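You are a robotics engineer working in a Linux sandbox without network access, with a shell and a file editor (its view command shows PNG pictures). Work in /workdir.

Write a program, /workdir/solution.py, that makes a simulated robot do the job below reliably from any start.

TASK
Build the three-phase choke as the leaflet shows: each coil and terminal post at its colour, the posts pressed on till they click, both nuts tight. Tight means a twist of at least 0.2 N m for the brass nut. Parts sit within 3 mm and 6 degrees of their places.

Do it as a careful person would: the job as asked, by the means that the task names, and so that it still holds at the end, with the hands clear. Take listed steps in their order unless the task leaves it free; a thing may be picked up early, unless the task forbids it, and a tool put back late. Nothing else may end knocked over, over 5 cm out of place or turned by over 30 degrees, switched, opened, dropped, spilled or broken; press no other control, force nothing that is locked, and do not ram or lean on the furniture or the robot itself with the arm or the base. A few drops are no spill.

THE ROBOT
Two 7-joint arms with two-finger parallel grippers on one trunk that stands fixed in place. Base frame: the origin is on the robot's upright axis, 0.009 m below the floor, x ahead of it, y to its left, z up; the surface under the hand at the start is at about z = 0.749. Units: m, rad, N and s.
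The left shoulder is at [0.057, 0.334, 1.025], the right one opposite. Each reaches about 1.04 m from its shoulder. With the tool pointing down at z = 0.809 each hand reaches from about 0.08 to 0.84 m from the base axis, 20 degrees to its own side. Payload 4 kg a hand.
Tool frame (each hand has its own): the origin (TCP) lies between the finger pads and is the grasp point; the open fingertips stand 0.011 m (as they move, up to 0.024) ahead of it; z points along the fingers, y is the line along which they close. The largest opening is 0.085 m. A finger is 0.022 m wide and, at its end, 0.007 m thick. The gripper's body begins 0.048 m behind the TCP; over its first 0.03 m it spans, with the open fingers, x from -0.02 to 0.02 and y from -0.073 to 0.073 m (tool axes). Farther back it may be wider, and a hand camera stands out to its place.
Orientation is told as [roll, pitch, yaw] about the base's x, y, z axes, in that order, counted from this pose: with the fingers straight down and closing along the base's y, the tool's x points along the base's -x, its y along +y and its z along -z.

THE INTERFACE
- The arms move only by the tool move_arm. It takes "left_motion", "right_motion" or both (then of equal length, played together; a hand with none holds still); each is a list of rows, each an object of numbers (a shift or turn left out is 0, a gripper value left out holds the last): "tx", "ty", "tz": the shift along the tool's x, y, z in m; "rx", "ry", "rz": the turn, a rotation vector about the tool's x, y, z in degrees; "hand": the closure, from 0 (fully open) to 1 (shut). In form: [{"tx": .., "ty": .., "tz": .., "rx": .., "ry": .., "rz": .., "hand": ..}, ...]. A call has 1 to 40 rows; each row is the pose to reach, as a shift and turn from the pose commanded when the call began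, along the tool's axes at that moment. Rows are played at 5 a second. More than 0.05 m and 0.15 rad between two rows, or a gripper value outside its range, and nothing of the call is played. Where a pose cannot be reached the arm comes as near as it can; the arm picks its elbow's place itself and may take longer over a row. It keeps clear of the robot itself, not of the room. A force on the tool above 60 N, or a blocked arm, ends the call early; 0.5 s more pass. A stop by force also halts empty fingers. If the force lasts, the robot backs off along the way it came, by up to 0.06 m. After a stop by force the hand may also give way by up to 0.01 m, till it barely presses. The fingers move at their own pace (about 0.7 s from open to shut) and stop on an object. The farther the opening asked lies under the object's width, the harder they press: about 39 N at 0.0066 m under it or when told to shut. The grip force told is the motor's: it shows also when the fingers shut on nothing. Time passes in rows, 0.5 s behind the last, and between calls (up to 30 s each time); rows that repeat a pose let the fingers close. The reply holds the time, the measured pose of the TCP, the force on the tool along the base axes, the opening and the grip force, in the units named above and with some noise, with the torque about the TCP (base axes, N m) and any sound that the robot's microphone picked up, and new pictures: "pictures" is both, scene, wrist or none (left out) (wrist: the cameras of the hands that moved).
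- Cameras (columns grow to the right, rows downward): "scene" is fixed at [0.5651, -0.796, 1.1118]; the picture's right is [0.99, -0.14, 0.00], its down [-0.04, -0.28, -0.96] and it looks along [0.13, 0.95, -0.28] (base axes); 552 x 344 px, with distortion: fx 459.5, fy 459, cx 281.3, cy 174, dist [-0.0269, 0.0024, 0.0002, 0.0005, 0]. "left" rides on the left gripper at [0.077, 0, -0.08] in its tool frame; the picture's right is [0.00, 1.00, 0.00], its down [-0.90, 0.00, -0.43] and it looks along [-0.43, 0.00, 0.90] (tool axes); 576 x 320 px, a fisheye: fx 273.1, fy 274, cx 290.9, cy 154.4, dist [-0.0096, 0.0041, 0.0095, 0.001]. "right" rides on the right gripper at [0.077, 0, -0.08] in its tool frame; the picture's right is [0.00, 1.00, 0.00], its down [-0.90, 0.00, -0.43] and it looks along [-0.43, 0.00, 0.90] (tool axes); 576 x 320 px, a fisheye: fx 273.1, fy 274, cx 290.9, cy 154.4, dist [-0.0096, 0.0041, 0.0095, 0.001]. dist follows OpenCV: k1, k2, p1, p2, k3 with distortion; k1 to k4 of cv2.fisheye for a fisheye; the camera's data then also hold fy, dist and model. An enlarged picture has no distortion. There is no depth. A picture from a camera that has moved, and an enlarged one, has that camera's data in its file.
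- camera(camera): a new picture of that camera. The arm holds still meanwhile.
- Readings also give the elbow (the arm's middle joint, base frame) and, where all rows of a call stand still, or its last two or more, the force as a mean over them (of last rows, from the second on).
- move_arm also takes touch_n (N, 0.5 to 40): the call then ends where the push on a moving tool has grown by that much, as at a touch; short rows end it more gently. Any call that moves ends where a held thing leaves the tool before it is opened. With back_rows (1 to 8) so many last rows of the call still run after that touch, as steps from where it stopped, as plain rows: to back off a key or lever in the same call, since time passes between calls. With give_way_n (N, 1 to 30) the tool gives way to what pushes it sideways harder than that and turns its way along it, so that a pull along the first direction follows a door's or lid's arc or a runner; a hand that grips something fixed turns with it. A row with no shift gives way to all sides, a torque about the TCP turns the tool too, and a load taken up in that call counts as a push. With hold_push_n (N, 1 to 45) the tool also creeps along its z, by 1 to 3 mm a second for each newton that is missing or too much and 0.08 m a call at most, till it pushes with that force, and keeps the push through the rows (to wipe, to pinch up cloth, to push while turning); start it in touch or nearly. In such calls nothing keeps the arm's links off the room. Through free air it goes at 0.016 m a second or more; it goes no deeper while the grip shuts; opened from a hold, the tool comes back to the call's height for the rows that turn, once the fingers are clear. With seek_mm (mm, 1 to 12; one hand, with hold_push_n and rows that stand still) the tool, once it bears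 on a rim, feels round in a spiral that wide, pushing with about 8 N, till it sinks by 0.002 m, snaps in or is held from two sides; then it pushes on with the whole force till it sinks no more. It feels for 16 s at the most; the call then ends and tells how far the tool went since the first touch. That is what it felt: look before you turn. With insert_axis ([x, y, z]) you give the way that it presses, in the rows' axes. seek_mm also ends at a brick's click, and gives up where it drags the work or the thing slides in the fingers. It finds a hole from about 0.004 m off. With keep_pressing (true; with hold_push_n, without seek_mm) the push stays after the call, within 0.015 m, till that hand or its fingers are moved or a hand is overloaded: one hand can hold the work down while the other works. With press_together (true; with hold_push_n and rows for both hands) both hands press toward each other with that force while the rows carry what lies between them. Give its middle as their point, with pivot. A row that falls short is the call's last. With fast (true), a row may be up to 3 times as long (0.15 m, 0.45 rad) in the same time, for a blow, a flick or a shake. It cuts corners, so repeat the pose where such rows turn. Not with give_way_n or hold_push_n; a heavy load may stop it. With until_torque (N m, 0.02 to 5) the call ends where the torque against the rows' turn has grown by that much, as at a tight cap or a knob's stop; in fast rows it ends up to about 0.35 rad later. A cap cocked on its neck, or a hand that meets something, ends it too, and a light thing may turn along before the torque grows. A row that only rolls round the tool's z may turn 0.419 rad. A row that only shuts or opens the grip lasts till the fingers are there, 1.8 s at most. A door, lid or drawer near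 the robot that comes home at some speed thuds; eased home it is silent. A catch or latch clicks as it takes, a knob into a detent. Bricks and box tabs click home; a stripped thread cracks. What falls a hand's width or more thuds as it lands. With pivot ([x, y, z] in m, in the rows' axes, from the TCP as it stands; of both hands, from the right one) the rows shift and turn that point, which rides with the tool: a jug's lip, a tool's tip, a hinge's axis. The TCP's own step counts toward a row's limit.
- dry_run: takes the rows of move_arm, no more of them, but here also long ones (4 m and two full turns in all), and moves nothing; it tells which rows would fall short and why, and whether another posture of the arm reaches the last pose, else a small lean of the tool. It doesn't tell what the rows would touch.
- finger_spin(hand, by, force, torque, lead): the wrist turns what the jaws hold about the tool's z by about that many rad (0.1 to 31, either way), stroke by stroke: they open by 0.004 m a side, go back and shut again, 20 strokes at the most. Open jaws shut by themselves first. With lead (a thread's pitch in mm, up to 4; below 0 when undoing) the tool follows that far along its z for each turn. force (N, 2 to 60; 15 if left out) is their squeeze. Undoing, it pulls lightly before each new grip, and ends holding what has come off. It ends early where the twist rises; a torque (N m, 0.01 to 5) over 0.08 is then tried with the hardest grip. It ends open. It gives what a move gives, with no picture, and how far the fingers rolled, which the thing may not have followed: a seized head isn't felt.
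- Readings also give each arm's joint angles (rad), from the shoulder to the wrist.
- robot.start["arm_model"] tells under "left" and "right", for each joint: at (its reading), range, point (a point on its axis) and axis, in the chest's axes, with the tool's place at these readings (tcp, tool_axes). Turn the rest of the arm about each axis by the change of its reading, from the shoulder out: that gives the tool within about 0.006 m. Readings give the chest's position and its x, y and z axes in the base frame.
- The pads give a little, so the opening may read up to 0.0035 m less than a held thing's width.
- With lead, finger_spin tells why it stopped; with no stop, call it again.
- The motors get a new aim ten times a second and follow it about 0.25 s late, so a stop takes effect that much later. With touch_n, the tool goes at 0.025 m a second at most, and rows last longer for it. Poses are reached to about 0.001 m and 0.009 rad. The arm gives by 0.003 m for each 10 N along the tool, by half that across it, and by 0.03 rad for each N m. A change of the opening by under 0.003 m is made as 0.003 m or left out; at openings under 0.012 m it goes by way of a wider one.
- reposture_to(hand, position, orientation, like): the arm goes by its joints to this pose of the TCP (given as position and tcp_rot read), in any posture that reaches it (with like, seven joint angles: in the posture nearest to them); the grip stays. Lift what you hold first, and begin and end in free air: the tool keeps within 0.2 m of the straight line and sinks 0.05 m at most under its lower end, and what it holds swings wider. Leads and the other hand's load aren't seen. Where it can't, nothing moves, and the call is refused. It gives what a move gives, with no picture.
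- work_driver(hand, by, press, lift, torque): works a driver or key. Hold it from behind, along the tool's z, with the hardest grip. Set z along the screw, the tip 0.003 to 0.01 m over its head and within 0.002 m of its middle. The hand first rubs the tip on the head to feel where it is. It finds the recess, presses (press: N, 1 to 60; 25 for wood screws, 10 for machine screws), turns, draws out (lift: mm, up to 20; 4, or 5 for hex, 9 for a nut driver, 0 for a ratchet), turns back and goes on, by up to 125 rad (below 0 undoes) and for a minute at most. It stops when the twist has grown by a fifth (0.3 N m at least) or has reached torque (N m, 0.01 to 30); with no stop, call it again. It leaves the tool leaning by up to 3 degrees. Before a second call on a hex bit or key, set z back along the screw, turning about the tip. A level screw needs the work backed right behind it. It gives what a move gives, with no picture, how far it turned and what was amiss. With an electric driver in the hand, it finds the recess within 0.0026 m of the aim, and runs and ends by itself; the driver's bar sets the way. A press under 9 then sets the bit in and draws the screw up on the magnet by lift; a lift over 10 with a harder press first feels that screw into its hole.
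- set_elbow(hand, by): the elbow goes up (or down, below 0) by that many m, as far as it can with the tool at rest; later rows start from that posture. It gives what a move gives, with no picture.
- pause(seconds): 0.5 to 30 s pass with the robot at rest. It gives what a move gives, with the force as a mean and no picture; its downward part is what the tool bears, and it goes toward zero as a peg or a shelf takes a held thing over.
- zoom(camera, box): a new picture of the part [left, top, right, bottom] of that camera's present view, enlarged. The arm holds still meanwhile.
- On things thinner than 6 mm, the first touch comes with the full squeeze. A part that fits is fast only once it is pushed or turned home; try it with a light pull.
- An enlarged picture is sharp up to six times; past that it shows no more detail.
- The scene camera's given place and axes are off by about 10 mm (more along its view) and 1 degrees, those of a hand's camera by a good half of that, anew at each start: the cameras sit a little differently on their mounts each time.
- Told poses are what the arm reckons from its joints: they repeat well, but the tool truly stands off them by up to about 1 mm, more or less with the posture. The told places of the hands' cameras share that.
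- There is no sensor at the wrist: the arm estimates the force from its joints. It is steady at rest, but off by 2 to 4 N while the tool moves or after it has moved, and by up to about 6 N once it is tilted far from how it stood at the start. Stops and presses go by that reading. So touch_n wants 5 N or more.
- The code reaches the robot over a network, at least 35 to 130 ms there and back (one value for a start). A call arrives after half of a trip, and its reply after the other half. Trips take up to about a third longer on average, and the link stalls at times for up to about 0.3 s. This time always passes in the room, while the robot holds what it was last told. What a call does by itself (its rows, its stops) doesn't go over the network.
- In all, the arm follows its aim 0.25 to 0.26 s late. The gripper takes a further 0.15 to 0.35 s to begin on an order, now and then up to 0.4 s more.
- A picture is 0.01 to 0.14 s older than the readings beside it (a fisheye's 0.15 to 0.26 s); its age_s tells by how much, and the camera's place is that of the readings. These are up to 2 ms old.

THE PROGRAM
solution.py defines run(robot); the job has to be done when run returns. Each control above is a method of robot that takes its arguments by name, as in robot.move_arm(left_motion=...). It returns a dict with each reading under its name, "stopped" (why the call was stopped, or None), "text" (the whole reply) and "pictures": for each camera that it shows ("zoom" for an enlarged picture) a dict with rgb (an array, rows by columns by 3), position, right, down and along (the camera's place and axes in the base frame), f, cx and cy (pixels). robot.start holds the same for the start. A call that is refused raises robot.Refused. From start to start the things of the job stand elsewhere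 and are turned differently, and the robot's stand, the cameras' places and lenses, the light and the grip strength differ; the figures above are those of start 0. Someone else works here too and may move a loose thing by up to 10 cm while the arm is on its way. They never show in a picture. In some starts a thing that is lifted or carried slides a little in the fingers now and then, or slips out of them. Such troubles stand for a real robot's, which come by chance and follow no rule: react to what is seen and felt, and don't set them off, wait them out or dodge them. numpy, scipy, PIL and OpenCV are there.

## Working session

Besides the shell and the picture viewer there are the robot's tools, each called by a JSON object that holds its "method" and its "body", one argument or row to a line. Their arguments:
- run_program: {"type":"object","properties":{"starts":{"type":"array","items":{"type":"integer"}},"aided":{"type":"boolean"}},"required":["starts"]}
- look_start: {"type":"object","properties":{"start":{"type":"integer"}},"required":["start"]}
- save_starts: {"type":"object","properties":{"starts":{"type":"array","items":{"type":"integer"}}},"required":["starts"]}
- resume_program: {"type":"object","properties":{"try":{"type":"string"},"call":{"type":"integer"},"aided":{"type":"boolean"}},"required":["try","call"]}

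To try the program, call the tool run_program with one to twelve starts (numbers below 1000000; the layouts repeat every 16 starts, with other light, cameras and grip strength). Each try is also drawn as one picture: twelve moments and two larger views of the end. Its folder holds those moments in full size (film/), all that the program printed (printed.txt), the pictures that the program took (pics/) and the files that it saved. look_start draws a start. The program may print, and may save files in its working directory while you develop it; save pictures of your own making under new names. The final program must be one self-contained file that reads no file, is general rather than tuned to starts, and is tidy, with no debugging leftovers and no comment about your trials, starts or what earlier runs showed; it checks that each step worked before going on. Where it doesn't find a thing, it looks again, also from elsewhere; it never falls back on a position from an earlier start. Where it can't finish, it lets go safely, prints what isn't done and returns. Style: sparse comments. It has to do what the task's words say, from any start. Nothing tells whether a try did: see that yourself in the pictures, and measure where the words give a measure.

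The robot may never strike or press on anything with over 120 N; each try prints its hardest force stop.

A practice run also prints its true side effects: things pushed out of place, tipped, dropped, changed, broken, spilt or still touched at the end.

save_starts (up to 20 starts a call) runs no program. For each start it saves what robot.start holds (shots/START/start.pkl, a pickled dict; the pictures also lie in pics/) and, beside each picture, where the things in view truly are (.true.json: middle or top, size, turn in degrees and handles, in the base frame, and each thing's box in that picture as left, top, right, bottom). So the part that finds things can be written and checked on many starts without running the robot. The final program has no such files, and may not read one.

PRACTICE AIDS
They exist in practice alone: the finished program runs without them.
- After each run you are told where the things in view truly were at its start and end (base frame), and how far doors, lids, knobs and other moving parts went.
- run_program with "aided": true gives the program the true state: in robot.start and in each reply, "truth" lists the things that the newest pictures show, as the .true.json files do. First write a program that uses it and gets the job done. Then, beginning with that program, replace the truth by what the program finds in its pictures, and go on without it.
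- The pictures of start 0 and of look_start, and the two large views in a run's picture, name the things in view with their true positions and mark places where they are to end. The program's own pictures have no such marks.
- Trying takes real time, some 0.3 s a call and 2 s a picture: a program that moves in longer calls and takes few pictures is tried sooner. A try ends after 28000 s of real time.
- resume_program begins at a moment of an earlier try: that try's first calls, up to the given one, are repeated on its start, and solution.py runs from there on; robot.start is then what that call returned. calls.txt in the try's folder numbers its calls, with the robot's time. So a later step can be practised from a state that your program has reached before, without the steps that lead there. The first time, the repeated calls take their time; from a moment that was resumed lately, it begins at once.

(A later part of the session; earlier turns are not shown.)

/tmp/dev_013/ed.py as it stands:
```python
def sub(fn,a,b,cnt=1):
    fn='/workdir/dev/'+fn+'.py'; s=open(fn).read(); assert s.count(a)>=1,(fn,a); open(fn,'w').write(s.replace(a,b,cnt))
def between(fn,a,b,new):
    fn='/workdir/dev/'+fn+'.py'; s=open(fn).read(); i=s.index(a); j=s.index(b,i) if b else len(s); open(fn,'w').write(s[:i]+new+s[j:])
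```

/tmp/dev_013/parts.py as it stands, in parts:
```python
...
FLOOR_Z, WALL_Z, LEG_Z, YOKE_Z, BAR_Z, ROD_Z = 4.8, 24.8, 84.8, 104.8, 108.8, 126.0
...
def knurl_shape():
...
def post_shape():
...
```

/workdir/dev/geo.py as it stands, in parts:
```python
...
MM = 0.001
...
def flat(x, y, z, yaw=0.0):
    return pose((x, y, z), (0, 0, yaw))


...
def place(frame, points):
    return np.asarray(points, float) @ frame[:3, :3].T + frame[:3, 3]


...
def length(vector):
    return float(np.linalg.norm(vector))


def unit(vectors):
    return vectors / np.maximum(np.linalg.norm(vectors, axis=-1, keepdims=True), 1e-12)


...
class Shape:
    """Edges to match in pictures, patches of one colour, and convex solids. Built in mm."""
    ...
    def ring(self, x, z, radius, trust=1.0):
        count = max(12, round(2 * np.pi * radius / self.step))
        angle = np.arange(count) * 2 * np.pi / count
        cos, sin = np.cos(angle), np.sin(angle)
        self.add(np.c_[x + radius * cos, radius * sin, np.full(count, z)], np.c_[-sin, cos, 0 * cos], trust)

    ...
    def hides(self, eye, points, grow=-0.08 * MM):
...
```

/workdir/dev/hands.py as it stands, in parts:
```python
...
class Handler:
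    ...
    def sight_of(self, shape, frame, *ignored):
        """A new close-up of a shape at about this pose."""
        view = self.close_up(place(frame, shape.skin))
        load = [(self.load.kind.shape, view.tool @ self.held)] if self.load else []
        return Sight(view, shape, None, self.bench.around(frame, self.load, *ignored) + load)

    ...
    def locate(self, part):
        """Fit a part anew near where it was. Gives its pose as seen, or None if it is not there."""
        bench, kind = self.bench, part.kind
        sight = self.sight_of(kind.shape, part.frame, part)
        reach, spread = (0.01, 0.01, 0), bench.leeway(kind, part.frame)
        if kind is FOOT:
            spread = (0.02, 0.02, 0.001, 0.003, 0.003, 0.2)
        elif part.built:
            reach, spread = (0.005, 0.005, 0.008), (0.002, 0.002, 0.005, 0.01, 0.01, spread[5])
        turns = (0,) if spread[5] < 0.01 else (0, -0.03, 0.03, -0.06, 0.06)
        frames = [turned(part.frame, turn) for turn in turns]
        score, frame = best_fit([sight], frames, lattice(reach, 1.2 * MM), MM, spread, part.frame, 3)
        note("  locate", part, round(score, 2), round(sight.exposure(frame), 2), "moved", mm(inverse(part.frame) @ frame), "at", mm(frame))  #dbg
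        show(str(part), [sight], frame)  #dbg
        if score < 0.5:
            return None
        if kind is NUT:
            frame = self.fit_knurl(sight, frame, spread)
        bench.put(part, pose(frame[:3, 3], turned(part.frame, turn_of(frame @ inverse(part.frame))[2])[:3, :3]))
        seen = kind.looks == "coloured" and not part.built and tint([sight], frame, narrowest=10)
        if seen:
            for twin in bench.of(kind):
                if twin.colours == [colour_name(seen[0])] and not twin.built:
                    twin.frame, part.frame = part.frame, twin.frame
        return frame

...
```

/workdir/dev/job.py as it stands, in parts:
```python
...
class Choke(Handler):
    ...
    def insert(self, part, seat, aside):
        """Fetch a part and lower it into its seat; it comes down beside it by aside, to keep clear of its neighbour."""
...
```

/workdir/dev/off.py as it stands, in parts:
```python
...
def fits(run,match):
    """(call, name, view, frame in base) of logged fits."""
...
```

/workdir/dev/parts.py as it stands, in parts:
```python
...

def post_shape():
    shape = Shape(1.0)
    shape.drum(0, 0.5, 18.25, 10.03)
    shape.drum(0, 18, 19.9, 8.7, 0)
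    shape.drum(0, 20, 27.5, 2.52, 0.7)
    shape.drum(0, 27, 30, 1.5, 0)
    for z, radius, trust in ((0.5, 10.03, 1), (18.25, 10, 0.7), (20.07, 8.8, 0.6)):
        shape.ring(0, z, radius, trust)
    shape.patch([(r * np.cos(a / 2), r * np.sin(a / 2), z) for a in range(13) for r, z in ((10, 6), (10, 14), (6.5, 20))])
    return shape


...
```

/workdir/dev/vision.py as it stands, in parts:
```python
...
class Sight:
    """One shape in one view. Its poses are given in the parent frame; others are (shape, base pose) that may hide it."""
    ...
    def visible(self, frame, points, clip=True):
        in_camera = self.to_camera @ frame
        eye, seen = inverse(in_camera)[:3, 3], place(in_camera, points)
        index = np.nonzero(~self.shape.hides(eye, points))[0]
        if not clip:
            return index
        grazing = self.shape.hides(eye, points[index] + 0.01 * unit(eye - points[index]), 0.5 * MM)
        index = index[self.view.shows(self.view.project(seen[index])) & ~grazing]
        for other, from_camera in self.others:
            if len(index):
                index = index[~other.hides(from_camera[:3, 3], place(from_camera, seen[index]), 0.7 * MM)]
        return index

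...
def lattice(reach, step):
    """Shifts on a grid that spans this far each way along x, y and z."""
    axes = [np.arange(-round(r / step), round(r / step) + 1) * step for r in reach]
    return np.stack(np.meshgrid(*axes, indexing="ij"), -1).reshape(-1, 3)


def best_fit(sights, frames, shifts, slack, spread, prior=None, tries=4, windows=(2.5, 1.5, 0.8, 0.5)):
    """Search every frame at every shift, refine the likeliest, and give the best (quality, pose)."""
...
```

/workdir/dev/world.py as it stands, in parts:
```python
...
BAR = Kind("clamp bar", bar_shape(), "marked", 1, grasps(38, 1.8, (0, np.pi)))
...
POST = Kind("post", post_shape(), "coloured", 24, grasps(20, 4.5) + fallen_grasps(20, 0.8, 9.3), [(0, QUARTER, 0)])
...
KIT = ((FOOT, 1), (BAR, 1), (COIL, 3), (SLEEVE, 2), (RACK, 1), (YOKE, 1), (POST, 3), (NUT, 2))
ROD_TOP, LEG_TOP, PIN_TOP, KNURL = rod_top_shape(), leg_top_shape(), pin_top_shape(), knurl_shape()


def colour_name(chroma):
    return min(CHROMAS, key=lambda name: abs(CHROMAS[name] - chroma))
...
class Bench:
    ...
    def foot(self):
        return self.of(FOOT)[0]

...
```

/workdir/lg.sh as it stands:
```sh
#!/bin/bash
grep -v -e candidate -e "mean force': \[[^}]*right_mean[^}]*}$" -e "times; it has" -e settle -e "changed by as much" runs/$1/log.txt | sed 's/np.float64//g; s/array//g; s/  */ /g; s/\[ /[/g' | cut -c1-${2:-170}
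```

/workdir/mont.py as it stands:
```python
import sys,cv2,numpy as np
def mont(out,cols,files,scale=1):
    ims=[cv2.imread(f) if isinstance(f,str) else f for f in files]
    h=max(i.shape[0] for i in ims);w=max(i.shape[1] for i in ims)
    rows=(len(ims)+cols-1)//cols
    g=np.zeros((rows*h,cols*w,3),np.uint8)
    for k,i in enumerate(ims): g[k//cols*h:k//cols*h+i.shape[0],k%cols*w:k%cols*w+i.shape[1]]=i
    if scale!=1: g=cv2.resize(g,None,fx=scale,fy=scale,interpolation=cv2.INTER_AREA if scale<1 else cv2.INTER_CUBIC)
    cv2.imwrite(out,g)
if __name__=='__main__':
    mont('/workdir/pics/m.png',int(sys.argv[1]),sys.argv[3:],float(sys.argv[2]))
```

{"method": "run_program", "body": {
  "starts": [13,16,19,20,22,23,24,25]
}}

```text
start 13: the program ran to its end; ended at 1419 s after 521 calls; force stops 0; side effects: none; picture: runs/014_start13/film.png
truly, at the start (base frame, m): choke foot middle [0.687, 0.082, 0.802], turned -79.0 degrees; lamination pack middle [0.68, 0.326, 0.785], turned -96.0 degrees; lamination pack middle [0.724, 0.322, 0.785], turned -96.0 degrees; lamination pack middle [0.768, 0.318, 0.785], turned -96.0 degrees; red coil middle [0.541, -0.139, 0.767], turned -90.0 degrees; yellow coil middle [0.543, -0.058, 0.767], turned -63.0 degrees; blue coil middle [0.769, -0.203, 0.767], turned -78.0 degrees; yoke pack middle [0.853, -0.124, 0.749], turned -90.0 degrees; clamp bar middle [0.607, 0.023, 0.749], turned -75.0 degrees; insulating sleeve middle [0.807, 0.134, 0.794], turned -105.0 degrees; insulating sleeve middle [0.794, 0.084, 0.794], turned -105.0 degrees; red terminal post middle [0.487, 0.068, 0.754], turned -89.0 degrees; yellow terminal post middle [0.455, 0.107, 0.754], turned -57.0 degrees; blue terminal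 post middle [0.519, 0.236, 0.754], turned -65.0 degrees; brass nut middle [0.633, 0.205, 0.747], turned -70.0 degrees; brass nut middle [0.601, 0.266, 0.747], turned -99.0 degrees
truly, at the end (base frame, m): choke foot middle [0.687, 0.082, 0.802], turned -102.0 degrees; lamination pack middle [0.697, 0.08, 0.784], turned -102.0 degrees; lamination pack middle [0.688, 0.082, 0.784], turned -102.0 degrees; lamination pack middle [0.678, 0.084, 0.784], turned -102.0 degrees; red coil middle [0.698, 0.131, 0.792], turned -102.0 degrees; yellow coil middle [0.688, 0.082, 0.792], turned -102.0 degrees; blue coil middle [0.677, 0.033, 0.792], turned -102.0 degrees; yoke pack middle [0.687, 0.083, 0.834], turned -102.0 degrees; clamp bar middle [0.688, 0.082, 0.845], turned -102.0 degrees; insulating sleeve middle [0.705, 0.165, 0.793], turned -88.0 degrees; insulating sleeve middle [0.67, -0.001, 0.793], turned -133.0 degrees; red terminal post middle [0.695, 0.117, 0.863], turned -37.0 degrees; yellow terminal post middle [0.688, 0.082, 0.863], turned 10.0 degrees; blue terminal post middle [0.68, 0.046, 0.863], turned -17.0 degrees; brass nut middle [0.67, -0.001, 0.855], turned -166.0 degrees; brass nut middle [0.704, 0.165, 0.855], turned -173.0 degrees
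The choke is built.

start 16: the program ran to its end; ended at 740 s after 341 calls; force stops 0; side effects: none; picture: runs/014_start16/film.png
truly, at the start (base frame, m): choke foot middle [0.69, 0.048, 0.803], turned -74.0 degrees; lamination pack middle [0.683, 0.316, 0.786], turned -85.0 degrees; lamination pack middle [0.727, 0.32, 0.786], turned -85.0 degrees; lamination pack middle [0.771, 0.324, 0.786], turned -85.0 degrees; red coil middle [0.641, -0.235, 0.768], turned -78.0 degrees; yellow coil middle [0.683, -0.104, 0.768], turned -57.0 degrees; blue coil middle [0.717, -0.224, 0.768], turned -89.0 degrees; yoke pack middle [0.866, -0.088, 0.75], turned -78.0 degrees; clamp bar middle [0.581, 0.026, 0.751], turned -95.0 degrees; insulating sleeve middle [0.785, 0.076, 0.795], turned -51.0 degrees; insulating sleeve middle [0.818, 0.036, 0.795], turned -51.0 degrees; red terminal post middle [0.592, 0.17, 0.755], turned -82.0 degrees; yellow terminal post middle [0.528, 0.192, 0.755], turned -83.0 degrees; blue terminal post middle [0.578, 0.207, 0.755], turned -96.0 degrees; brass nut middle [0.632, 0.202, 0.748], turned -80.0 degrees; brass nut middle [0.627, 0.261, 0.748], turned -47.0 degrees
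truly, at the end (base frame, m): choke foot middle [0.689, 0.048, 0.803], turned -91.0 degrees; lamination pack middle [0.7, 0.048, 0.785], turned -91.0 degrees; lamination pack middle [0.69, 0.048, 0.785], turned -91.0 degrees; lamination pack middle [0.68, 0.048, 0.785], turned -91.0 degrees; red coil middle [0.692, 0.098, 0.793], turned -91.0 degrees; yellow coil middle [0.69, 0.049, 0.793], turned -91.0 degrees; blue coil middle [0.689, -0.001, 0.793], turned -91.0 degrees; yoke pack middle [0.696, -0.133, 0.755], turned -61.0 degrees; clamp bar middle [0.581, 0.026, 0.751], turned -95.0 degrees; insulating sleeve middle [0.692, 0.133, 0.794], turned -37.0 degrees; insulating sleeve middle [0.688, -0.037, 0.794], turned -82.0 degrees; red terminal post middle [0.592, 0.17, 0.755], turned -82.0 degrees; yellow terminal post middle [0.528, 0.192, 0.755], turned -83.0 degrees; blue terminal post middle [0.578, 0.207, 0.755], turned -96.0 degrees; brass nut middle [0.632, 0.202, 0.748], turned -80.0 degrees; brass nut middle [0.627, 0.261, 0.748], turned -47.0 degrees
fit the pack: the left arm stopped: stopped in row 6 (left hand): the held thing left the tool; the commanded pose is now the measured one
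fit the yoke: the right arm stopped: stopped in row 8 (right hand): the held thing left the tool; the commanded pose is now the measured one
Stopped: the yoke is nowhere to be seen. Not done: fit the yoke, fit the clamp bar, fit the nut, fit the nut, tighten a nut, tighten a nut, tighten a nut, fit the red post, fit the yellow post, fit the blue post.

start 19: the program ran to its end; ended at 1260 s after 474 calls; force stops 0; side effects: none; picture: runs/014_start19/film.png
truly, at the start (base frame, m): choke foot middle [0.649, -0.009, 0.796], turned -80.0 degrees; lamination pack middle [0.677, 0.228, 0.779], turned -90.0 degrees; lamination pack middle [0.721, 0.228, 0.779], turned -90.0 degrees; lamination pack middle [0.765, 0.228, 0.779], turned -90.0 degrees; red coil middle [0.453, -0.183, 0.761], turned -68.0 degrees; yellow coil middle [0.449, -0.102, 0.761], turned -84.0 degrees; blue coil middle [0.582, -0.188, 0.761], turned -93.0 degrees; yoke pack middle [0.767, -0.253, 0.743], turned -92.0 degrees; clamp bar middle [0.548, -0.047, 0.744], turned -83.0 degrees; insulating sleeve middle [0.761, 0.01, 0.788], turned -95.0 degrees; insulating sleeve middle [0.756, -0.042, 0.788], turned -95.0 degrees; red terminal post middle [0.463, 0.039, 0.748], turned -96.0 degrees; yellow terminal post middle [0.561, 0.097, 0.748], turned -79.0 degrees; blue terminal post middle [0.481, 0.116, 0.748], turned -108.0 degrees; brass nut middle [0.621, 0.124, 0.741], turned -82.0 degrees; brass nut middle [0.584, 0.195, 0.741], turned -92.0 degrees
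truly, at the end (base frame, m): choke foot middle [0.649, -0.009, 0.796], turned -80.0 degrees; lamination pack middle [0.659, -0.007, 0.778], turned -80.0 degrees; lamination pack middle [0.649, -0.009, 0.778], turned -80.0 degrees; lamination pack middle [0.639, -0.01, 0.778], turned -80.0 degrees; red coil middle [0.64, 0.04, 0.786], turned -80.0 degrees; yellow coil middle [0.648, -0.008, 0.786], turned -80.0 degrees; blue coil middle [0.657, -0.058, 0.786], turned -80.0 degrees; yoke pack middle [0.649, -0.009, 0.828], turned -80.0 degrees; clamp bar middle [0.649, -0.009, 0.839], turned -80.0 degrees; insulating sleeve middle [0.635, 0.075, 0.787], turned -86.0 degrees; insulating sleeve middle [0.663, -0.092, 0.787], turned -85.0 degrees; red terminal post middle [0.643, 0.027, 0.857], turned -143.0 degrees; yellow terminal post middle [0.649, -0.009, 0.857], turned -144.0 degrees; blue terminal post middle [0.655, -0.044, 0.857], turned 172.0 degrees; brass nut middle [0.663, -0.093, 0.85], turned -176.0 degrees; brass nut middle [0.634, 0.075, 0.85], turned -151.0 degrees
The choke is built.

start 20: the program ran to its end; ended at 91 s after 32 calls; force stops 0; side effects: none; picture: runs/014_start20/film.png
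truly, at the start (base frame, m): choke foot middle [0.602, 0.0, 0.812], turned -97.0 degrees; lamination pack middle [0.667, 0.195, 0.795], turned -97.0 degrees; lamination pack middle [0.711, 0.189, 0.795], turned -97.0 degrees; lamination pack middle [0.755, 0.184, 0.795], turned -97.0 degrees; red coil middle [0.417, -0.178, 0.777], turned -57.0 degrees; yellow coil middle [0.538, -0.192, 0.777], turned -94.0 degrees; blue coil middle [0.622, -0.208, 0.777], turned -96.0 degrees; yoke pack middle [0.724, -0.193, 0.759], turned -97.0 degrees; clamp bar middle [0.501, -0.006, 0.759], turned -92.0 degrees; insulating sleeve middle [0.753, 0.043, 0.804], turned -103.0 degrees; insulating sleeve middle [0.741, -0.007, 0.804], turned -103.0 degrees; red terminal post middle [0.451, 0.066, 0.764], turned -86.0 degrees; yellow terminal post middle [0.508, 0.154, 0.764], turned -66.0 degrees; blue terminal post middle [0.463, 0.169, 0.764], turned -103.0 degrees; brass nut middle [0.591, 0.16, 0.757], turned -105.0 degrees; brass nut middle [0.59, 0.243, 0.757], turned -127.0 degrees
truly, at the end (base frame, m): choke foot middle [0.602, 0.0, 0.812], turned -97.0 degrees; lamination pack middle [0.667, 0.195, 0.795], turned -97.0 degrees; lamination pack middle [0.711, 0.189, 0.795], turned -97.0 degrees; lamination pack middle [0.755, 0.184, 0.795], turned -97.0 degrees; red coil middle [0.417, -0.178, 0.777], turned -57.0 degrees; yellow coil middle [0.538, -0.192, 0.777], turned -94.0 degrees; blue coil middle [0.622, -0.208, 0.777], turned -96.0 degrees; yoke pack middle [0.724, -0.193, 0.759], turned -97.0 degrees; clamp bar middle [0.501, -0.006, 0.759], turned -92.0 degrees; insulating sleeve middle [0.753, 0.043, 0.804], turned -103.0 degrees; insulating sleeve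 middle [0.741, -0.007, 0.804], turned -103.0 degrees; red terminal post middle [0.451, 0.066, 0.764], turned -86.0 degrees; yellow terminal post middle [0.508, 0.154, 0.764], turned -66.0 degrees; blue terminal post middle [0.463, 0.169, 0.764], turned -103.0 degrees; brass nut middle [0.591, 0.16, 0.757], turned -105.0 degrees; brass nut middle [0.59, 0.243, 0.757], turned -127.0 degrees
Stopped: there is no room to move the clamp bar aside. Not done: set up the foot, fit the sleeve, fit the sleeve, fit the pack, fit the pack, fit the pack, line up the packs, close up the packs, fit the red coil, fit the yellow coil, fit the blue coil, fit the yoke, fit the clamp bar, fit the nut, fit the nut, tighten a nut, tighten a nut, tighten a nut, fit the red post, fit the yellow post, fit the blue post.

start 22: the program ran to its end; ended at 1274 s after 457 calls; force stops 0; side effects: none; picture: runs/014_start22/film.png
truly, at the start (base frame, m): choke foot middle [0.615, 0.066, 0.806], turned -91.0 degrees; lamination pack middle [0.639, 0.272, 0.789], turned -92.0 degrees; lamination pack middle [0.683, 0.27, 0.789], turned -92.0 degrees; lamination pack middle [0.727, 0.269, 0.789], turned -92.0 degrees; red coil middle [0.485, -0.207, 0.771], turned -90.0 degrees; yellow coil middle [0.405, -0.055, 0.771], turned -88.0 degrees; blue coil middle [0.612, -0.113, 0.771], turned -91.0 degrees; yoke pack middle [0.694, -0.109, 0.753], turned -88.0 degrees; clamp bar middle [0.5, 0.009, 0.754], turned -82.0 degrees; insulating sleeve middle [0.724, 0.156, 0.798], turned -92.0 degrees; insulating sleeve middle [0.723, 0.104, 0.798], turned -92.0 degrees; red terminal post middle [0.57, 0.241, 0.758], turned -83.0 degrees; yellow terminal post middle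 [0.499, 0.183, 0.758], turned -104.0 degrees; blue terminal post middle [0.492, 0.299, 0.758], turned -89.0 degrees; brass nut middle [0.543, 0.198, 0.751], turned -86.0 degrees; brass nut middle [0.433, 0.217, 0.751], turned -105.0 degrees
truly, at the end (base frame, m): choke foot middle [0.614, 0.067, 0.806], turned -91.0 degrees; lamination pack middle [0.625, 0.066, 0.788], turned -91.0 degrees; lamination pack middle [0.615, 0.067, 0.788], turned -91.0 degrees; lamination pack middle [0.605, 0.067, 0.788], turned -91.0 degrees; red coil middle [0.616, 0.116, 0.796], turned -91.0 degrees; yellow coil middle [0.614, 0.066, 0.796], turned -91.0 degrees; blue coil middle [0.614, 0.016, 0.796], turned -91.0 degrees; yoke pack middle [0.615, 0.067, 0.838], turned -91.0 degrees; clamp bar middle [0.615, 0.066, 0.849], turned -91.0 degrees; insulating sleeve middle [0.616, 0.151, 0.797], turned -56.0 degrees; insulating sleeve middle [0.613, -0.019, 0.797], turned -63.0 degrees; red terminal post middle [0.616, 0.102, 0.867], turned -40.0 degrees; yellow terminal post middle [0.615, 0.066, 0.867], turned -45.0 degrees; blue terminal post middle [0.614, 0.03, 0.867], turned -45.0 degrees; brass nut middle [0.613, -0.018, 0.86], turned 135.0 degrees; brass nut middle [0.616, 0.152, 0.86], turned -106.0 degrees
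The choke is built.

start 23: the program ran to its end; ended at 1236 s after 458 calls; force stops 0; side effects: none; picture: runs/014_start23/film.png
truly, at the start (base frame, m): choke foot middle [0.606, -0.002, 0.8], turned -91.0 degrees; lamination pack middle [0.654, 0.185, 0.783], turned -77.0 degrees; lamination pack middle [0.697, 0.195, 0.783], turned -77.0 degrees; lamination pack middle [0.739, 0.205, 0.783], turned -77.0 degrees; red coil middle [0.522, -0.235, 0.765], turned -84.0 degrees; yellow coil middle [0.64, -0.149, 0.765], turned -97.0 degrees; blue coil middle [0.625, -0.277, 0.765], turned -72.0 degrees; yoke pack middle [0.713, -0.205, 0.747], turned -85.0 degrees; clamp bar middle [0.471, -0.017, 0.748], turned -89.0 degrees; insulating sleeve middle [0.713, 0.021, 0.792], turned -77.0 degrees; insulating sleeve middle [0.725, -0.03, 0.792], turned -77.0 degrees; red terminal post middle [0.497, 0.148, 0.752], turned -75.0 degrees; yellow terminal post middle [0.529, 0.093, 0.752], turned -59.0 degrees; blue terminal post middle [0.394, 0.228, 0.752], turned -58.0 degrees; brass nut middle [0.579, 0.136, 0.745], turned -56.0 degrees; brass nut middle [0.576, 0.213, 0.745], turned -67.0 degrees
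truly, at the end (base frame, m): choke foot middle [0.606, -0.001, 0.8], turned -91.0 degrees; lamination pack middle [0.617, -0.002, 0.782], turned -91.0 degrees; lamination pack middle [0.607, -0.001, 0.782], turned -91.0 degrees; lamination pack middle [0.597, -0.001, 0.782], turned -91.0 degrees; red coil middle [0.608, 0.049, 0.79], turned -92.0 degrees; yellow coil middle [0.607, -0.001, 0.79], turned -91.0 degrees; blue coil middle [0.606, -0.051, 0.79], turned -91.0 degrees; yoke pack middle [0.607, -0.001, 0.832], turned -91.0 degrees; clamp bar middle [0.607, -0.001, 0.843], turned -91.0 degrees; insulating sleeve middle [0.608, 0.084, 0.791], turned -78.0 degrees; insulating sleeve middle [0.605, -0.086, 0.791], turned -123.0 degrees; red terminal post middle [0.607, 0.035, 0.861], turned -152.0 degrees; yellow terminal post middle [0.607, -0.001, 0.861], turned -132.0 degrees; blue terminal post middle [0.606, -0.037, 0.861], turned -166.0 degrees; brass nut middle [0.604, -0.086, 0.854], turned -105.0 degrees; brass nut middle [0.608, 0.084, 0.854], turned -118.0 degrees
The choke is built.

start 24: the program ran to its end; ended at 1408 s after 491 calls; force stops 0; side effects: none; picture: runs/014_start24/film.png
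truly, at the start (base frame, m): choke foot middle [0.666, -0.007, 0.795], turned -88.0 degrees; lamination pack middle [0.678, 0.205, 0.778], turned -91.0 degrees; lamination pack middle [0.721, 0.205, 0.778], turned -91.0 degrees; lamination pack middle [0.765, 0.204, 0.778], turned -91.0 degrees; red coil middle [0.598, -0.275, 0.76], turned -94.0 degrees; yellow coil middle [0.468, -0.09, 0.76], turned -80.0 degrees; blue coil middle [0.63, -0.17, 0.76], turned -123.0 degrees; yoke pack middle [0.75, -0.17, 0.742], turned -88.0 degrees; clamp bar middle [0.536, -0.031, 0.742], turned -84.0 degrees; insulating sleeve middle [0.762, 0.079, 0.787], turned -87.0 degrees; insulating sleeve middle [0.765, 0.027, 0.787], turned -87.0 degrees; red terminal post middle [0.461, 0.015, 0.747], turned -62.0 degrees; yellow terminal post middle [0.482, 0.179, 0.747], turned -89.0 degrees; blue terminal post middle [0.456, 0.136, 0.747], turned -53.0 degrees; brass nut middle [0.615, 0.138, 0.74], turned -77.0 degrees; brass nut middle [0.619, 0.211, 0.74], turned -77.0 degrees
truly, at the end (base frame, m): choke foot middle [0.667, -0.007, 0.795], turned -88.0 degrees; lamination pack middle [0.677, -0.006, 0.777], turned -89.0 degrees; lamination pack middle [0.667, -0.006, 0.777], turned -89.0 degrees; lamination pack middle [0.657, -0.007, 0.777], turned -89.0 degrees; red coil middle [0.665, 0.043, 0.785], turned -88.0 degrees; yellow coil middle [0.666, -0.006, 0.785], turned -88.0 degrees; blue coil middle [0.669, -0.057, 0.785], turned -89.0 degrees; yoke pack middle [0.667, -0.007, 0.827], turned -88.0 degrees; clamp bar middle [0.667, -0.006, 0.838], turned -88.0 degrees; insulating sleeve middle [0.665, 0.078, 0.786], turned -100.0 degrees; insulating sleeve middle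 [0.67, -0.091, 0.786], turned -145.0 degrees; red terminal post middle [0.666, 0.03, 0.856], turned -90.0 degrees; yellow terminal post middle [0.667, -0.006, 0.856], turned -176.0 degrees; blue terminal post middle [0.668, -0.042, 0.856], turned -141.0 degrees; brass nut middle [0.669, -0.092, 0.848], turned 139.0 degrees; brass nut middle [0.664, 0.078, 0.849], turned -74.0 degrees
The choke is built.

start 25: the program ran to its end; ended at 1438 s after 515 calls; force stops 0; side effects: none; picture: runs/014_start25/film.png
truly, at the start (base frame, m): choke foot middle [0.63, 0.016, 0.809], turned -102.0 degrees; lamination pack middle [0.674, 0.234, 0.792], turned -94.0 degrees; lamination pack middle [0.718, 0.231, 0.792], turned -94.0 degrees; lamination pack middle [0.762, 0.228, 0.792], turned -94.0 degrees; red coil middle [0.549, -0.248, 0.774], turned -97.0 degrees; yellow coil middle [0.5, -0.136, 0.774], turned -115.0 degrees; blue coil middle [0.607, -0.163, 0.774], turned -84.0 degrees; yoke pack middle [0.705, -0.236, 0.756], turned -91.0 degrees; clamp bar middle [0.516, 0.013, 0.756], turned -90.0 degrees; insulating sleeve middle [0.743, 0.034, 0.801], turned -89.0 degrees; insulating sleeve middle [0.744, -0.018, 0.801], turned -89.0 degrees; red terminal post middle [0.436, 0.047, 0.761], turned -105.0 degrees; yellow terminal post middle [0.44, 0.171, 0.761], turned -103.0 degrees; blue terminal post middle [0.502, 0.175, 0.761], turned -95.0 degrees; brass nut middle [0.574, 0.16, 0.754], turned -102.0 degrees; brass nut middle [0.577, 0.269, 0.754], turned -105.0 degrees
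truly, at the end (base frame, m): choke foot middle [0.631, 0.016, 0.809], turned -102.0 degrees; lamination pack middle [0.641, 0.014, 0.79], turned -102.0 degrees; lamination pack middle [0.631, 0.016, 0.79], turned -102.0 degrees; lamination pack middle [0.621, 0.018, 0.79], turned -102.0 degrees; red coil middle [0.642, 0.065, 0.799], turned -102.0 degrees; yellow coil middle [0.631, 0.015, 0.799], turned -102.0 degrees; blue coil middle [0.62, -0.033, 0.799], turned -102.0 degrees; yoke pack middle [0.631, 0.016, 0.84], turned -102.0 degrees; clamp bar middle [0.631, 0.015, 0.852], turned -102.0 degrees; insulating sleeve middle [0.648, 0.099, 0.8], turned -56.0 degrees; insulating sleeve middle [0.612, -0.068, 0.8], turned -86.0 degrees; red terminal post middle [0.638, 0.051, 0.869], turned -102.0 degrees; yellow terminal post middle [0.631, 0.015, 0.869], turned -55.0 degrees; blue terminal post middle [0.623, -0.02, 0.869], turned -47.0 degrees; brass nut middle [0.613, -0.067, 0.862], turned -173.0 degrees; brass nut middle [0.649, 0.099, 0.862], turned -179.0 degrees
fit the blue post: the blue post does not sit in its place
fit the blue post: the blue post is not where it was
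Stopped: the blue post is nowhere to be seen. Not done: fit the blue post.
```

```bash
cd /workdir && cat > odd.py <<'E'
import sys,re,glob
for d in sorted(glob.glob(f'/workdir/runs/{sys.argv[1]}')):
    print('==',d.split('/')[-1]); cal=[]; spun=[]
    for l in open(d+'/log.txt'):
        l=re.sub(' +',' ',l.split(' at [')[0].rstrip()).replace('[ ','['); keep=any(k in l for k in('MISHAP','search','SLID','touched','unwind','] move ','crack','pop','thud','FAULT'))
        num=lambda s:[float(x) for x in re.findall(r'-?\d+\.?\d*',s)]
        body=l.split('] ',1)[1] if '] ' in l else l
        if 'calibrated' in l: cal.append(num(body)[0])
        if 'spun' in l and 'True' in l: spun.append(num(body)[1])
        if 'in hand' in l: keep|=num(body)[0]<.62
        if 'locate' in l: keep|=num(body)[0]<.62
        if ' mark' in l: v=num(body); keep|=v[0]<.6 or max(map(abs,v[1:3]))>1.5
        if 'sank' in l: h=num(body)[0]; keep|=not(-2<h<2 or 6<h<9.5)
        if 'move_arm' in l and 'None' not in l and 'left the tool' not in l: keep=True
        if keep: print(l[:int(sys.argv[2]) if len(sys.argv)>2 else 150])
    print('cal',cal,'tight after',spun)
E
python3 odd.py '014_*' 170
```

```text
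== 014_start13
[21 37s] unwind [-1.578 0.564 -1.883 1.864 0.536 1.484 2.637]
[30 54s] move clamp bar [-17.4 170. 0. ] [0 0 0]
[45 111s] move foot [0. 0. 0.] [0 0 -400]
[46 118s] unwind [-1.623 0.506 -1.852 1.864 0.492 1.443 2.712]
[237 469s] unwind [-1.632 0.494 -1.847 1.869 0.483 1.433 2.717]
[258 514s] unwind [-1.473 0.712 -1.981 1.866 0.644 1.597 2.447]
[281 572s] unwind [-1.635 0.489 -1.845 1.868 0.476 1.431 2.728]
[315 641s] unwind [-1.311 0.916 -2.128 1.878 0.761 1.787 2.183]
[520 1417s] unwind [-1.833 0.262 -1.77 1.876 0.271 1.321 3.025]
cal [0.93, 0.96] tight after [2.443, 3.351, 0.297]
== 014_start16
[21 38s] unwind [-1.635 0.494 -1.845 1.866 0.476 1.435 2.728]
[30 55s] move foot [0. 0. 0.] [0 0 -300]
[31 92s] unwind [-1.644 0.476 -1.834 1.864 0.463 1.424 2.752]
[71 162s] in hand sleeve 0.94 moved [0.46 -0.15 0.64] [1. 31. -0.] SLID
[149 306s] MISHAP the left arm stopped: stopped in row 6 (left hand): the held thing left the tool; the commanded pose is now the measured one [772.3 322.2 773.5] [1 -5 -
[155 316s] search pack pack 0.82 [769.9 322.5 746.2] [0 1 1656]; pack 0.47 [668.1 323.9 746. ] [-2 -2 1660]; pack 0.47 [774.1 272.7 746.4] [0 1 1653];
[196 405s] unwind [-1.714 0.356 -1.754 1.859 0.356 1.367 2.915]
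[213 450s] unwind [-1.47 0.73 -1.983 1.876 0.654 1.595 2.435]
[223 471s] in hand red coil 0.8 moved [-2.08 0.01 4.09] [-5. -71. 0.] SLID
[235 497s] unwind [-1.606 0.532 -1.866 1.868 0.508 1.461 2.677]
[253 532s] in hand yellow coil 0.81 moved [-3.73 0.25 1.09] [1. -38. -2.] SLID
[293 619s] MISHAP the right arm stopped: stopped in row 8 (right hand): the held thing left the tool; the commanded pose is now the measured one [696.9 -127.5 860.6] [0 1
[299 630s] search yoke
[300 638s] unwind [-1.663 0.436 -1.81 1.857 0.429 1.414 2.794]
[310 662s] unwind [-1.518 0.639 -1.925 1.862 0.593 1.543 2.534]
[319 680s] search yoke yoke 0.57 [346.8 -298.2 740.6] [-2 -2 1790]; yoke 0.55 [356.2 -340. 740.9] [-2 -2 1792]; yoke 0.54 [366.9 -388. 740.6] [-1 -2 1791];
[320 689s] unwind [-1.524 0.646 -1.936 1.868 0.599 1.539 2.531]
[330 713s] unwind [-1.45 0.735 -1.986 1.864 0.656 1.618 2.416]
[339 730s] search yoke yoke 0.47 [699.3 -131. 740.7] [2 3 2079];
[340 739s] unwind [-1.457 0.735 -1.995 1.868 0.661 1.614 2.419]
cal [0.92, 0.96] tight after []
== 014_start19
[21 36s] unwind [-1.578 0.56 -1.88 1.864 0.536 1.482 2.635]
[72 165s] unwind [-1.609 0.506 -1.845 1.857 0.49 1.452 2.707]
[160 335s] unwind [-1.417 0.778 -2.018 1.864 0.688 1.66 2.363]
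[180 371s] sank -2.1 [0.5 -0.4] [-0.3 -0.6 0.5]
[200 406s] sank -2.2 [0.1 -0. ] [0.5 0.7 1.3]
[267 525s] unwind [-1.62 0.506 -1.841 1.862 0.487 1.442 2.716]
[308 765s] unwind [-1.782 0.276 -1.733 1.861 0.283 1.333 3.025]
[373 1047s] unwind [-1.792 0.271 -1.738 1.862 0.274 1.335 3.026]
[384 1100s] unwind [-1.63 0.492 -1.847 1.866 0.478 1.438 2.723]
[473 1259s] unwind [-1.627 0.496 -1.847 1.864 0.483 1.44 2.717]
cal [0.95, 0.96] tight after [6.562, 2.601, 0.384]
== 014_start20
[21 37s] unwind [-1.59 0.55 -1.874 1.864 0.524 1.471 2.658]
[31 90s] unwind [-1.62 0.511 -1.857 1.866 0.494 1.445 2.704]
cal [0.94, 0.96] tight after []
== 014_start22
[22 52s] unwind [-1.518 0.642 -1.929 1.862 0.597 1.545 2.529]
[32 106s] unwind [-1.642 0.48 -1.84 1.868 0.468 1.428 2.74 ]
[224 467s] unwind [-1.428 0.763 -2.011 1.864 0.681 1.644 2.381]
[247 514s] unwind [-1.607 0.541 -1.885 1.873 0.518 1.464 2.651]
[377 1142s] locate nut 0.61 0.89 moved [-0.4 -0.5 0.2] [-17 -5 0]
[456 1273s] unwind [-1.511 0.661 -1.943 1.866 0.609 1.553 2.515]
cal [0.95, 0.95] tight after [5.358, 4.102, 0.017]
== 014_start23
[21 36s] unwind [-1.58 0.56 -1.883 1.866 0.536 1.482 2.635]
[72 166s] unwind [-1.604 0.531 -1.868 1.868 0.511 1.457 2.674]
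[158 331s] unwind [-1.51 0.656 -1.937 1.862 0.602 1.553 2.515]
[262 521s] unwind [-1.632 0.497 -1.855 1.866 0.485 1.442 2.714]
[302 746s] unwind [-1.789 0.281 -1.737 1.868 0.284 1.328 3.023]
[354 1008s] unwind [-1.794 0.281 -1.752 1.864 0.286 1.335 3.009]
[365 1071s] unwind [-1.623 0.497 -1.847 1.864 0.485 1.442 2.714]
[457 1235s] unwind [-1.63 0.49 -1.833 1.866 0.476 1.429 2.737]
cal [0.95, 0.97] tight after [4.032, 2.426, 0.035]
== 014_start24
[21 38s] unwind [-1.595 0.546 -1.876 1.866 0.524 1.468 2.656]
[31 92s] unwind [-1.628 0.496 -1.847 1.866 0.483 1.438 2.717]
[54 142s] unwind [-1.573 0.571 -1.878 1.861 0.543 1.484 2.641]
[82 198s] unwind [-1.571 0.576 -1.894 1.864 0.548 1.492 2.613]
[149 321s] sank 2.4 [0.4 0.4] [-0.2 -0.6 -2.8]
[150 321s] in hand pack 0.82 moved [0.42 -0.06 2.3 ] [-0. 3. -4.] SLID
[175 372s] unwind [-1.468 0.717 -1.981 1.868 0.648 1.599 2.435]
[254 515s] in hand yoke 0.91 moved [-0.45 0.02 2.25] [0. 8. -1.] SLID
[285 569s] unwind [-1.627 0.483 -1.824 1.859 0.469 1.433 2.745]
[336 819s] unwind [-1.759 0.312 -1.763 1.864 0.321 1.349 2.953]
[392 1104s] unwind [-1.784 0.262 -1.717 1.857 0.271 1.333 3.04 ]
[403 1178s] unwind [-1.737 0.333 -1.754 1.855 0.337 1.363 2.944]
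[490 1406s] unwind [-1.815 0.248 -1.728 1.864 0.25 1.325 3.058]
cal [0.95, 0.97] tight after [5.463, 3.718, 8.57]
== 014_start25
[21 40s] unwind [-1.616 0.515 -1.855 1.866 0.497 1.447 2.7 ]
[31 94s] unwind [-1.599 0.541 -1.873 1.866 0.518 1.466 2.665]
[165 352s] unwind [-1.599 0.548 -1.878 1.868 0.52 1.468 2.655]
[190 404s] unwind [-1.618 0.504 -1.84 1.861 0.483 1.445 2.716]
[232 492s] unwind [-1.597 0.545 -1.878 1.866 0.522 1.47 2.653]
[259 544s] unwind [-1.573 0.569 -1.883 1.861 0.539 1.491 2.625]
[342 918s] unwind [-1.796 0.274 -1.752 1.862 0.281 1.34 3.007]
[367 1089s] unwind [-1.777 0.274 -1.726 1.857 0.281 1.339 3.023]
[380 1137s] locate nut 0.61 0.89 moved [0.1 0.3 -0.3] [26 -8 0]
[381 1144s] unwind [-1.613 0.504 -1.841 1.859 0.487 1.449 2.716]
[392 1181s] unwind [-1.614 0.511 -1.854 1.862 0.496 1.45 2.698]
[465 1304s] locate blue post 0.59 0.97 moved [-6.8 1.7 8.2] [78 126 1]
[465 1304s] MISHAP the blue post does not sit in its place None
[469 1309s] locate blue post 0.5 1.0 moved [-2.9 -1. 6.5] [1 6 0]
[469 1309s] MISHAP the blue post is not where it was None
[475 1320s] search blue post
[484 1346s] unwind [-1.635 0.492 -1.841 1.868 0.475 1.431 2.733]
[493 1364s] search blue post blue post 0.47 [824.9 -174.3 755.8] [-1252 1180 1253]; red post 0.46 [848. -74.8 745.8] [0 0 0]; blue post 0.46 [906.2 -53.7 755.6] [-1128 12
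[494 1379s] unwind [-1.52 0.649 -1.936 1.864 0.602 1.545 2.529]
[504 1404s] unwind [-1.515 0.646 -1.932 1.862 0.602 1.546 2.524]
[513 1422s] search blue post yellow post 0.50 [744.9 -22.8 755.4] [558 1499 -557]; blue post 0.43 [821.7 -197.7 755.6] [-1107 1272 1106]; blue post 0.42 [937.9 -18.9 755.
[514 1437s] unwind [-1.456 0.731 -1.988 1.864 0.658 1.616 2.421]
cal [0.95, 0.95] tight after [7.959, 0.733, 0.035]
```

```bash
cd /workdir && for s in 24 25; do grep -h -e "finger_spin" -e spun -e "nut height" -e "locate clamp" runs/014_start$s/log.txt | sed 's/  */ /g' | tail -13 | cut -c1-200; done; python3 mont.py 3 0.7 runs/014_start25/f0465*.jpg runs/014_start25/f0469*.jpg runs/014_start25/f0380*.jpg runs/014_start22/f0377*.jpg runs/014_start16/f0071*.jpg runs/014_start16/f0253*.jpg
```

```text
[378 1034s] nut height 0.97
[381 1037s] nut height 1.0
[388 1088s] finger_spin the twist at the wrist rose to the torque asked for {'fingers rolled': 5.463, 'strokes': 5}
[388 1088s] spun 20.1 5.463 True (h-3.07 l0.01) [-0.2 0.3 25.6]
[391 1096s] nut height -0.38
[395 1112s] nut height -0.54
[399 1163s] finger_spin the twist at the wrist rose to the torque asked for {'fingers rolled': 3.718, 'strokes': 5}
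[399 1163s] spun 12.4 3.718 True (h2.48 l0.00) [-0.1 -0. 26.1]
[402 1171s] nut height -1.68
[406 1186s] nut height -0.54
[410 1266s] finger_spin the twist at the wrist rose to the torque asked for {'fingers rolled': 8.57, 'strokes': 9}
[410 1266s] spun 12.4 8.57 True (h-2.59 l0.01) [-1.2 -0.5 24. ]
[413 1274s] nut height -0.27
[352 1004s] nut height 0.91
[355 1006s] nut height 0.81
[362 1069s] finger_spin the twist at the wrist rose to the torque asked for {'fingers rolled': 7.959, 'strokes': 5}
[362 1069s] spun 19.2 7.959 True (h-4.78 l0.01) [ 0.1 0.5 25.6]
[366 1081s] nut height -1.16
[370 1097s] nut height 0.04
[377 1131s] finger_spin the twist at the wrist rose to the torque asked for {'fingers rolled': 0.733, 'strokes': 3}
[377 1131s] spun 15.3 0.733 True (h1.84 l0.01) [ 0.2 -0.2 26.7]
[380 1137s] nut height -0.42
[384 1152s] nut height -0.92
[388 1170s] finger_spin the twist at the wrist rose to the torque asked for {'fingers rolled': 0.035, 'strokes': 2}
[388 1170s] spun 10.4 0.035 True (h-0.16 l0.01) [-0.5 0.4 27.6]
[391 1174s] nut height -1.12
```

View /workdir/pics/m.png

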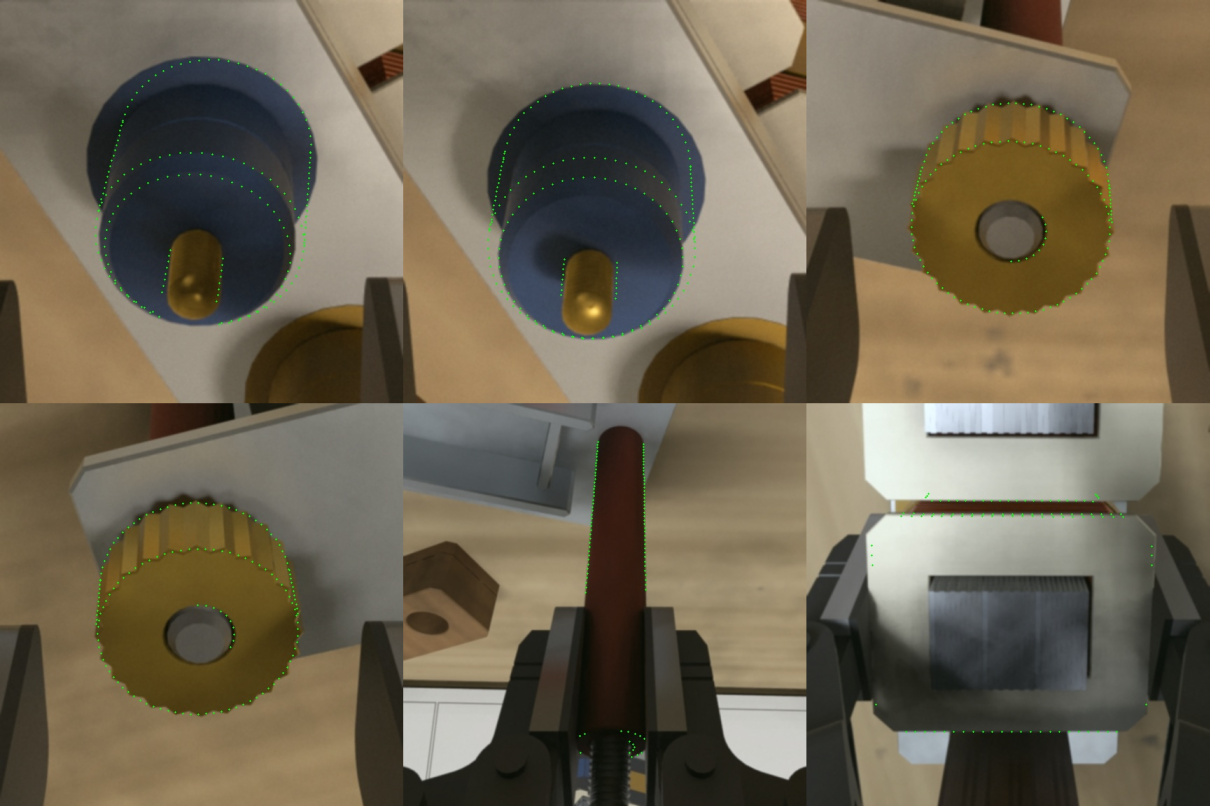

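```bash
cd /workdir && python3 - <<'E'
import sys; sys.path.insert(0,'dev')
from ed import *
sub('vision','''                index = index[~other.hides(from_camera[:3, 3], place(from_camera, seen[index]), 0.7 * MM)]''',
'''                nearer = seen[index] - 0.002 * unit(seen[index])
                index = index[~other.hides(from_camera[:3, 3], place(from_camera, nearer), 0.7 * MM)]''')
sub('parts','''def post_shape():
    shape = Shape(1.0)
''','''def post_shape(on_disc=False):
    shape = Shape(1.0)
    if on_disc:
        shape.ring(0, 0.15, 13)
''')
sub('world','''knurl_shape()

''','''knurl_shape()
SEATED_POST = post_shape(True)

''')
sub('hands','''        sight = self.sight_of(kind.shape, part.frame, part)
''','''        sight = self.sight_of(SEATED_POST if kind is POST and part.built else kind.shape, part.frame, part)
''')
E
cat > /tmp/p1.py <<'E'
import sys,time,re; sys.path.insert(0,'/workdir/dev')
from off import *
import world; from world import *
np.set_printoptions(precision=1,suppress=True)
for st in (13,19,22,23,24,25):
    F=fits(f'014_start{st}',lambda c,n:c>380 and (n=='foot' or (n.endswith('post') and 'held' not in n))); o=''
    for c,name,v,fr in F:
        if name=='foot': foot=fr; continue
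        if 'foot' not in dir() or fr[2,3]<.8: continue
        bar=foot@flat(0,0,.096,0); seat=min((foot@flat(x*MM,0,BAR_Z*MM,0) for x in(-36,0,36)),key=lambda s:length((s-fr)[:3,3]))
        for sh in (SEATED_POST,):
            S=Sight(v,sh,None,[(BAR.shape,bar)])
            q,f=best_fit([S],[seat],lattice((.005,.005,.008),1.2*MM),MM,(.002,.002,.005,.01,.01,1e-5),seat,3)
            o+=f'{name[0]} {q:.2f} {(f-seat)[:3,3]*1e3} | '
    print(st,o)
E
python3 /tmp/p1.py
```

```text
13 r 0.82 [ 0.9 -0.3 -0.1] | y 0.85 [ 0.4 -0.4 -0.6] | b 0.75 [ 0.5  0.2 -0.1] | 
19 r 0.88 [ 0.7  0.1 -0.1] | y 0.94 [ 0.7 -0.2 -0.3] | b 0.94 [ 0.8 -0.2 -0.1] | 
22 r 0.90 [ 0.8 -0.6 -0.4] | y 0.88 [ 0.5 -0.6  0. ] | b 0.90 [ 0.4 -0.5 -0.2] | 
23 r 0.95 [ 0.9  0.4 -0.6] | y 0.95 [ 0.8  0.1 -0.4] | b 0.94 [ 1.  -0.  -0.5] | 
24 r 0.89 [ 0.6  0.8 -0.1] | y 0.92 [0.7 0.9 0.2] | b 0.94 [ 0.7  0.4 -0.3] | 
25 r 0.91 [ 0.3 -0.6 -0.7] | y 0.89 [-0.1 -0.4 -0.2] | b 0.88 [ 0.2 -0.1 -0.4] | b 0.85 [-0.1 -0.2 -0.3] | 
```

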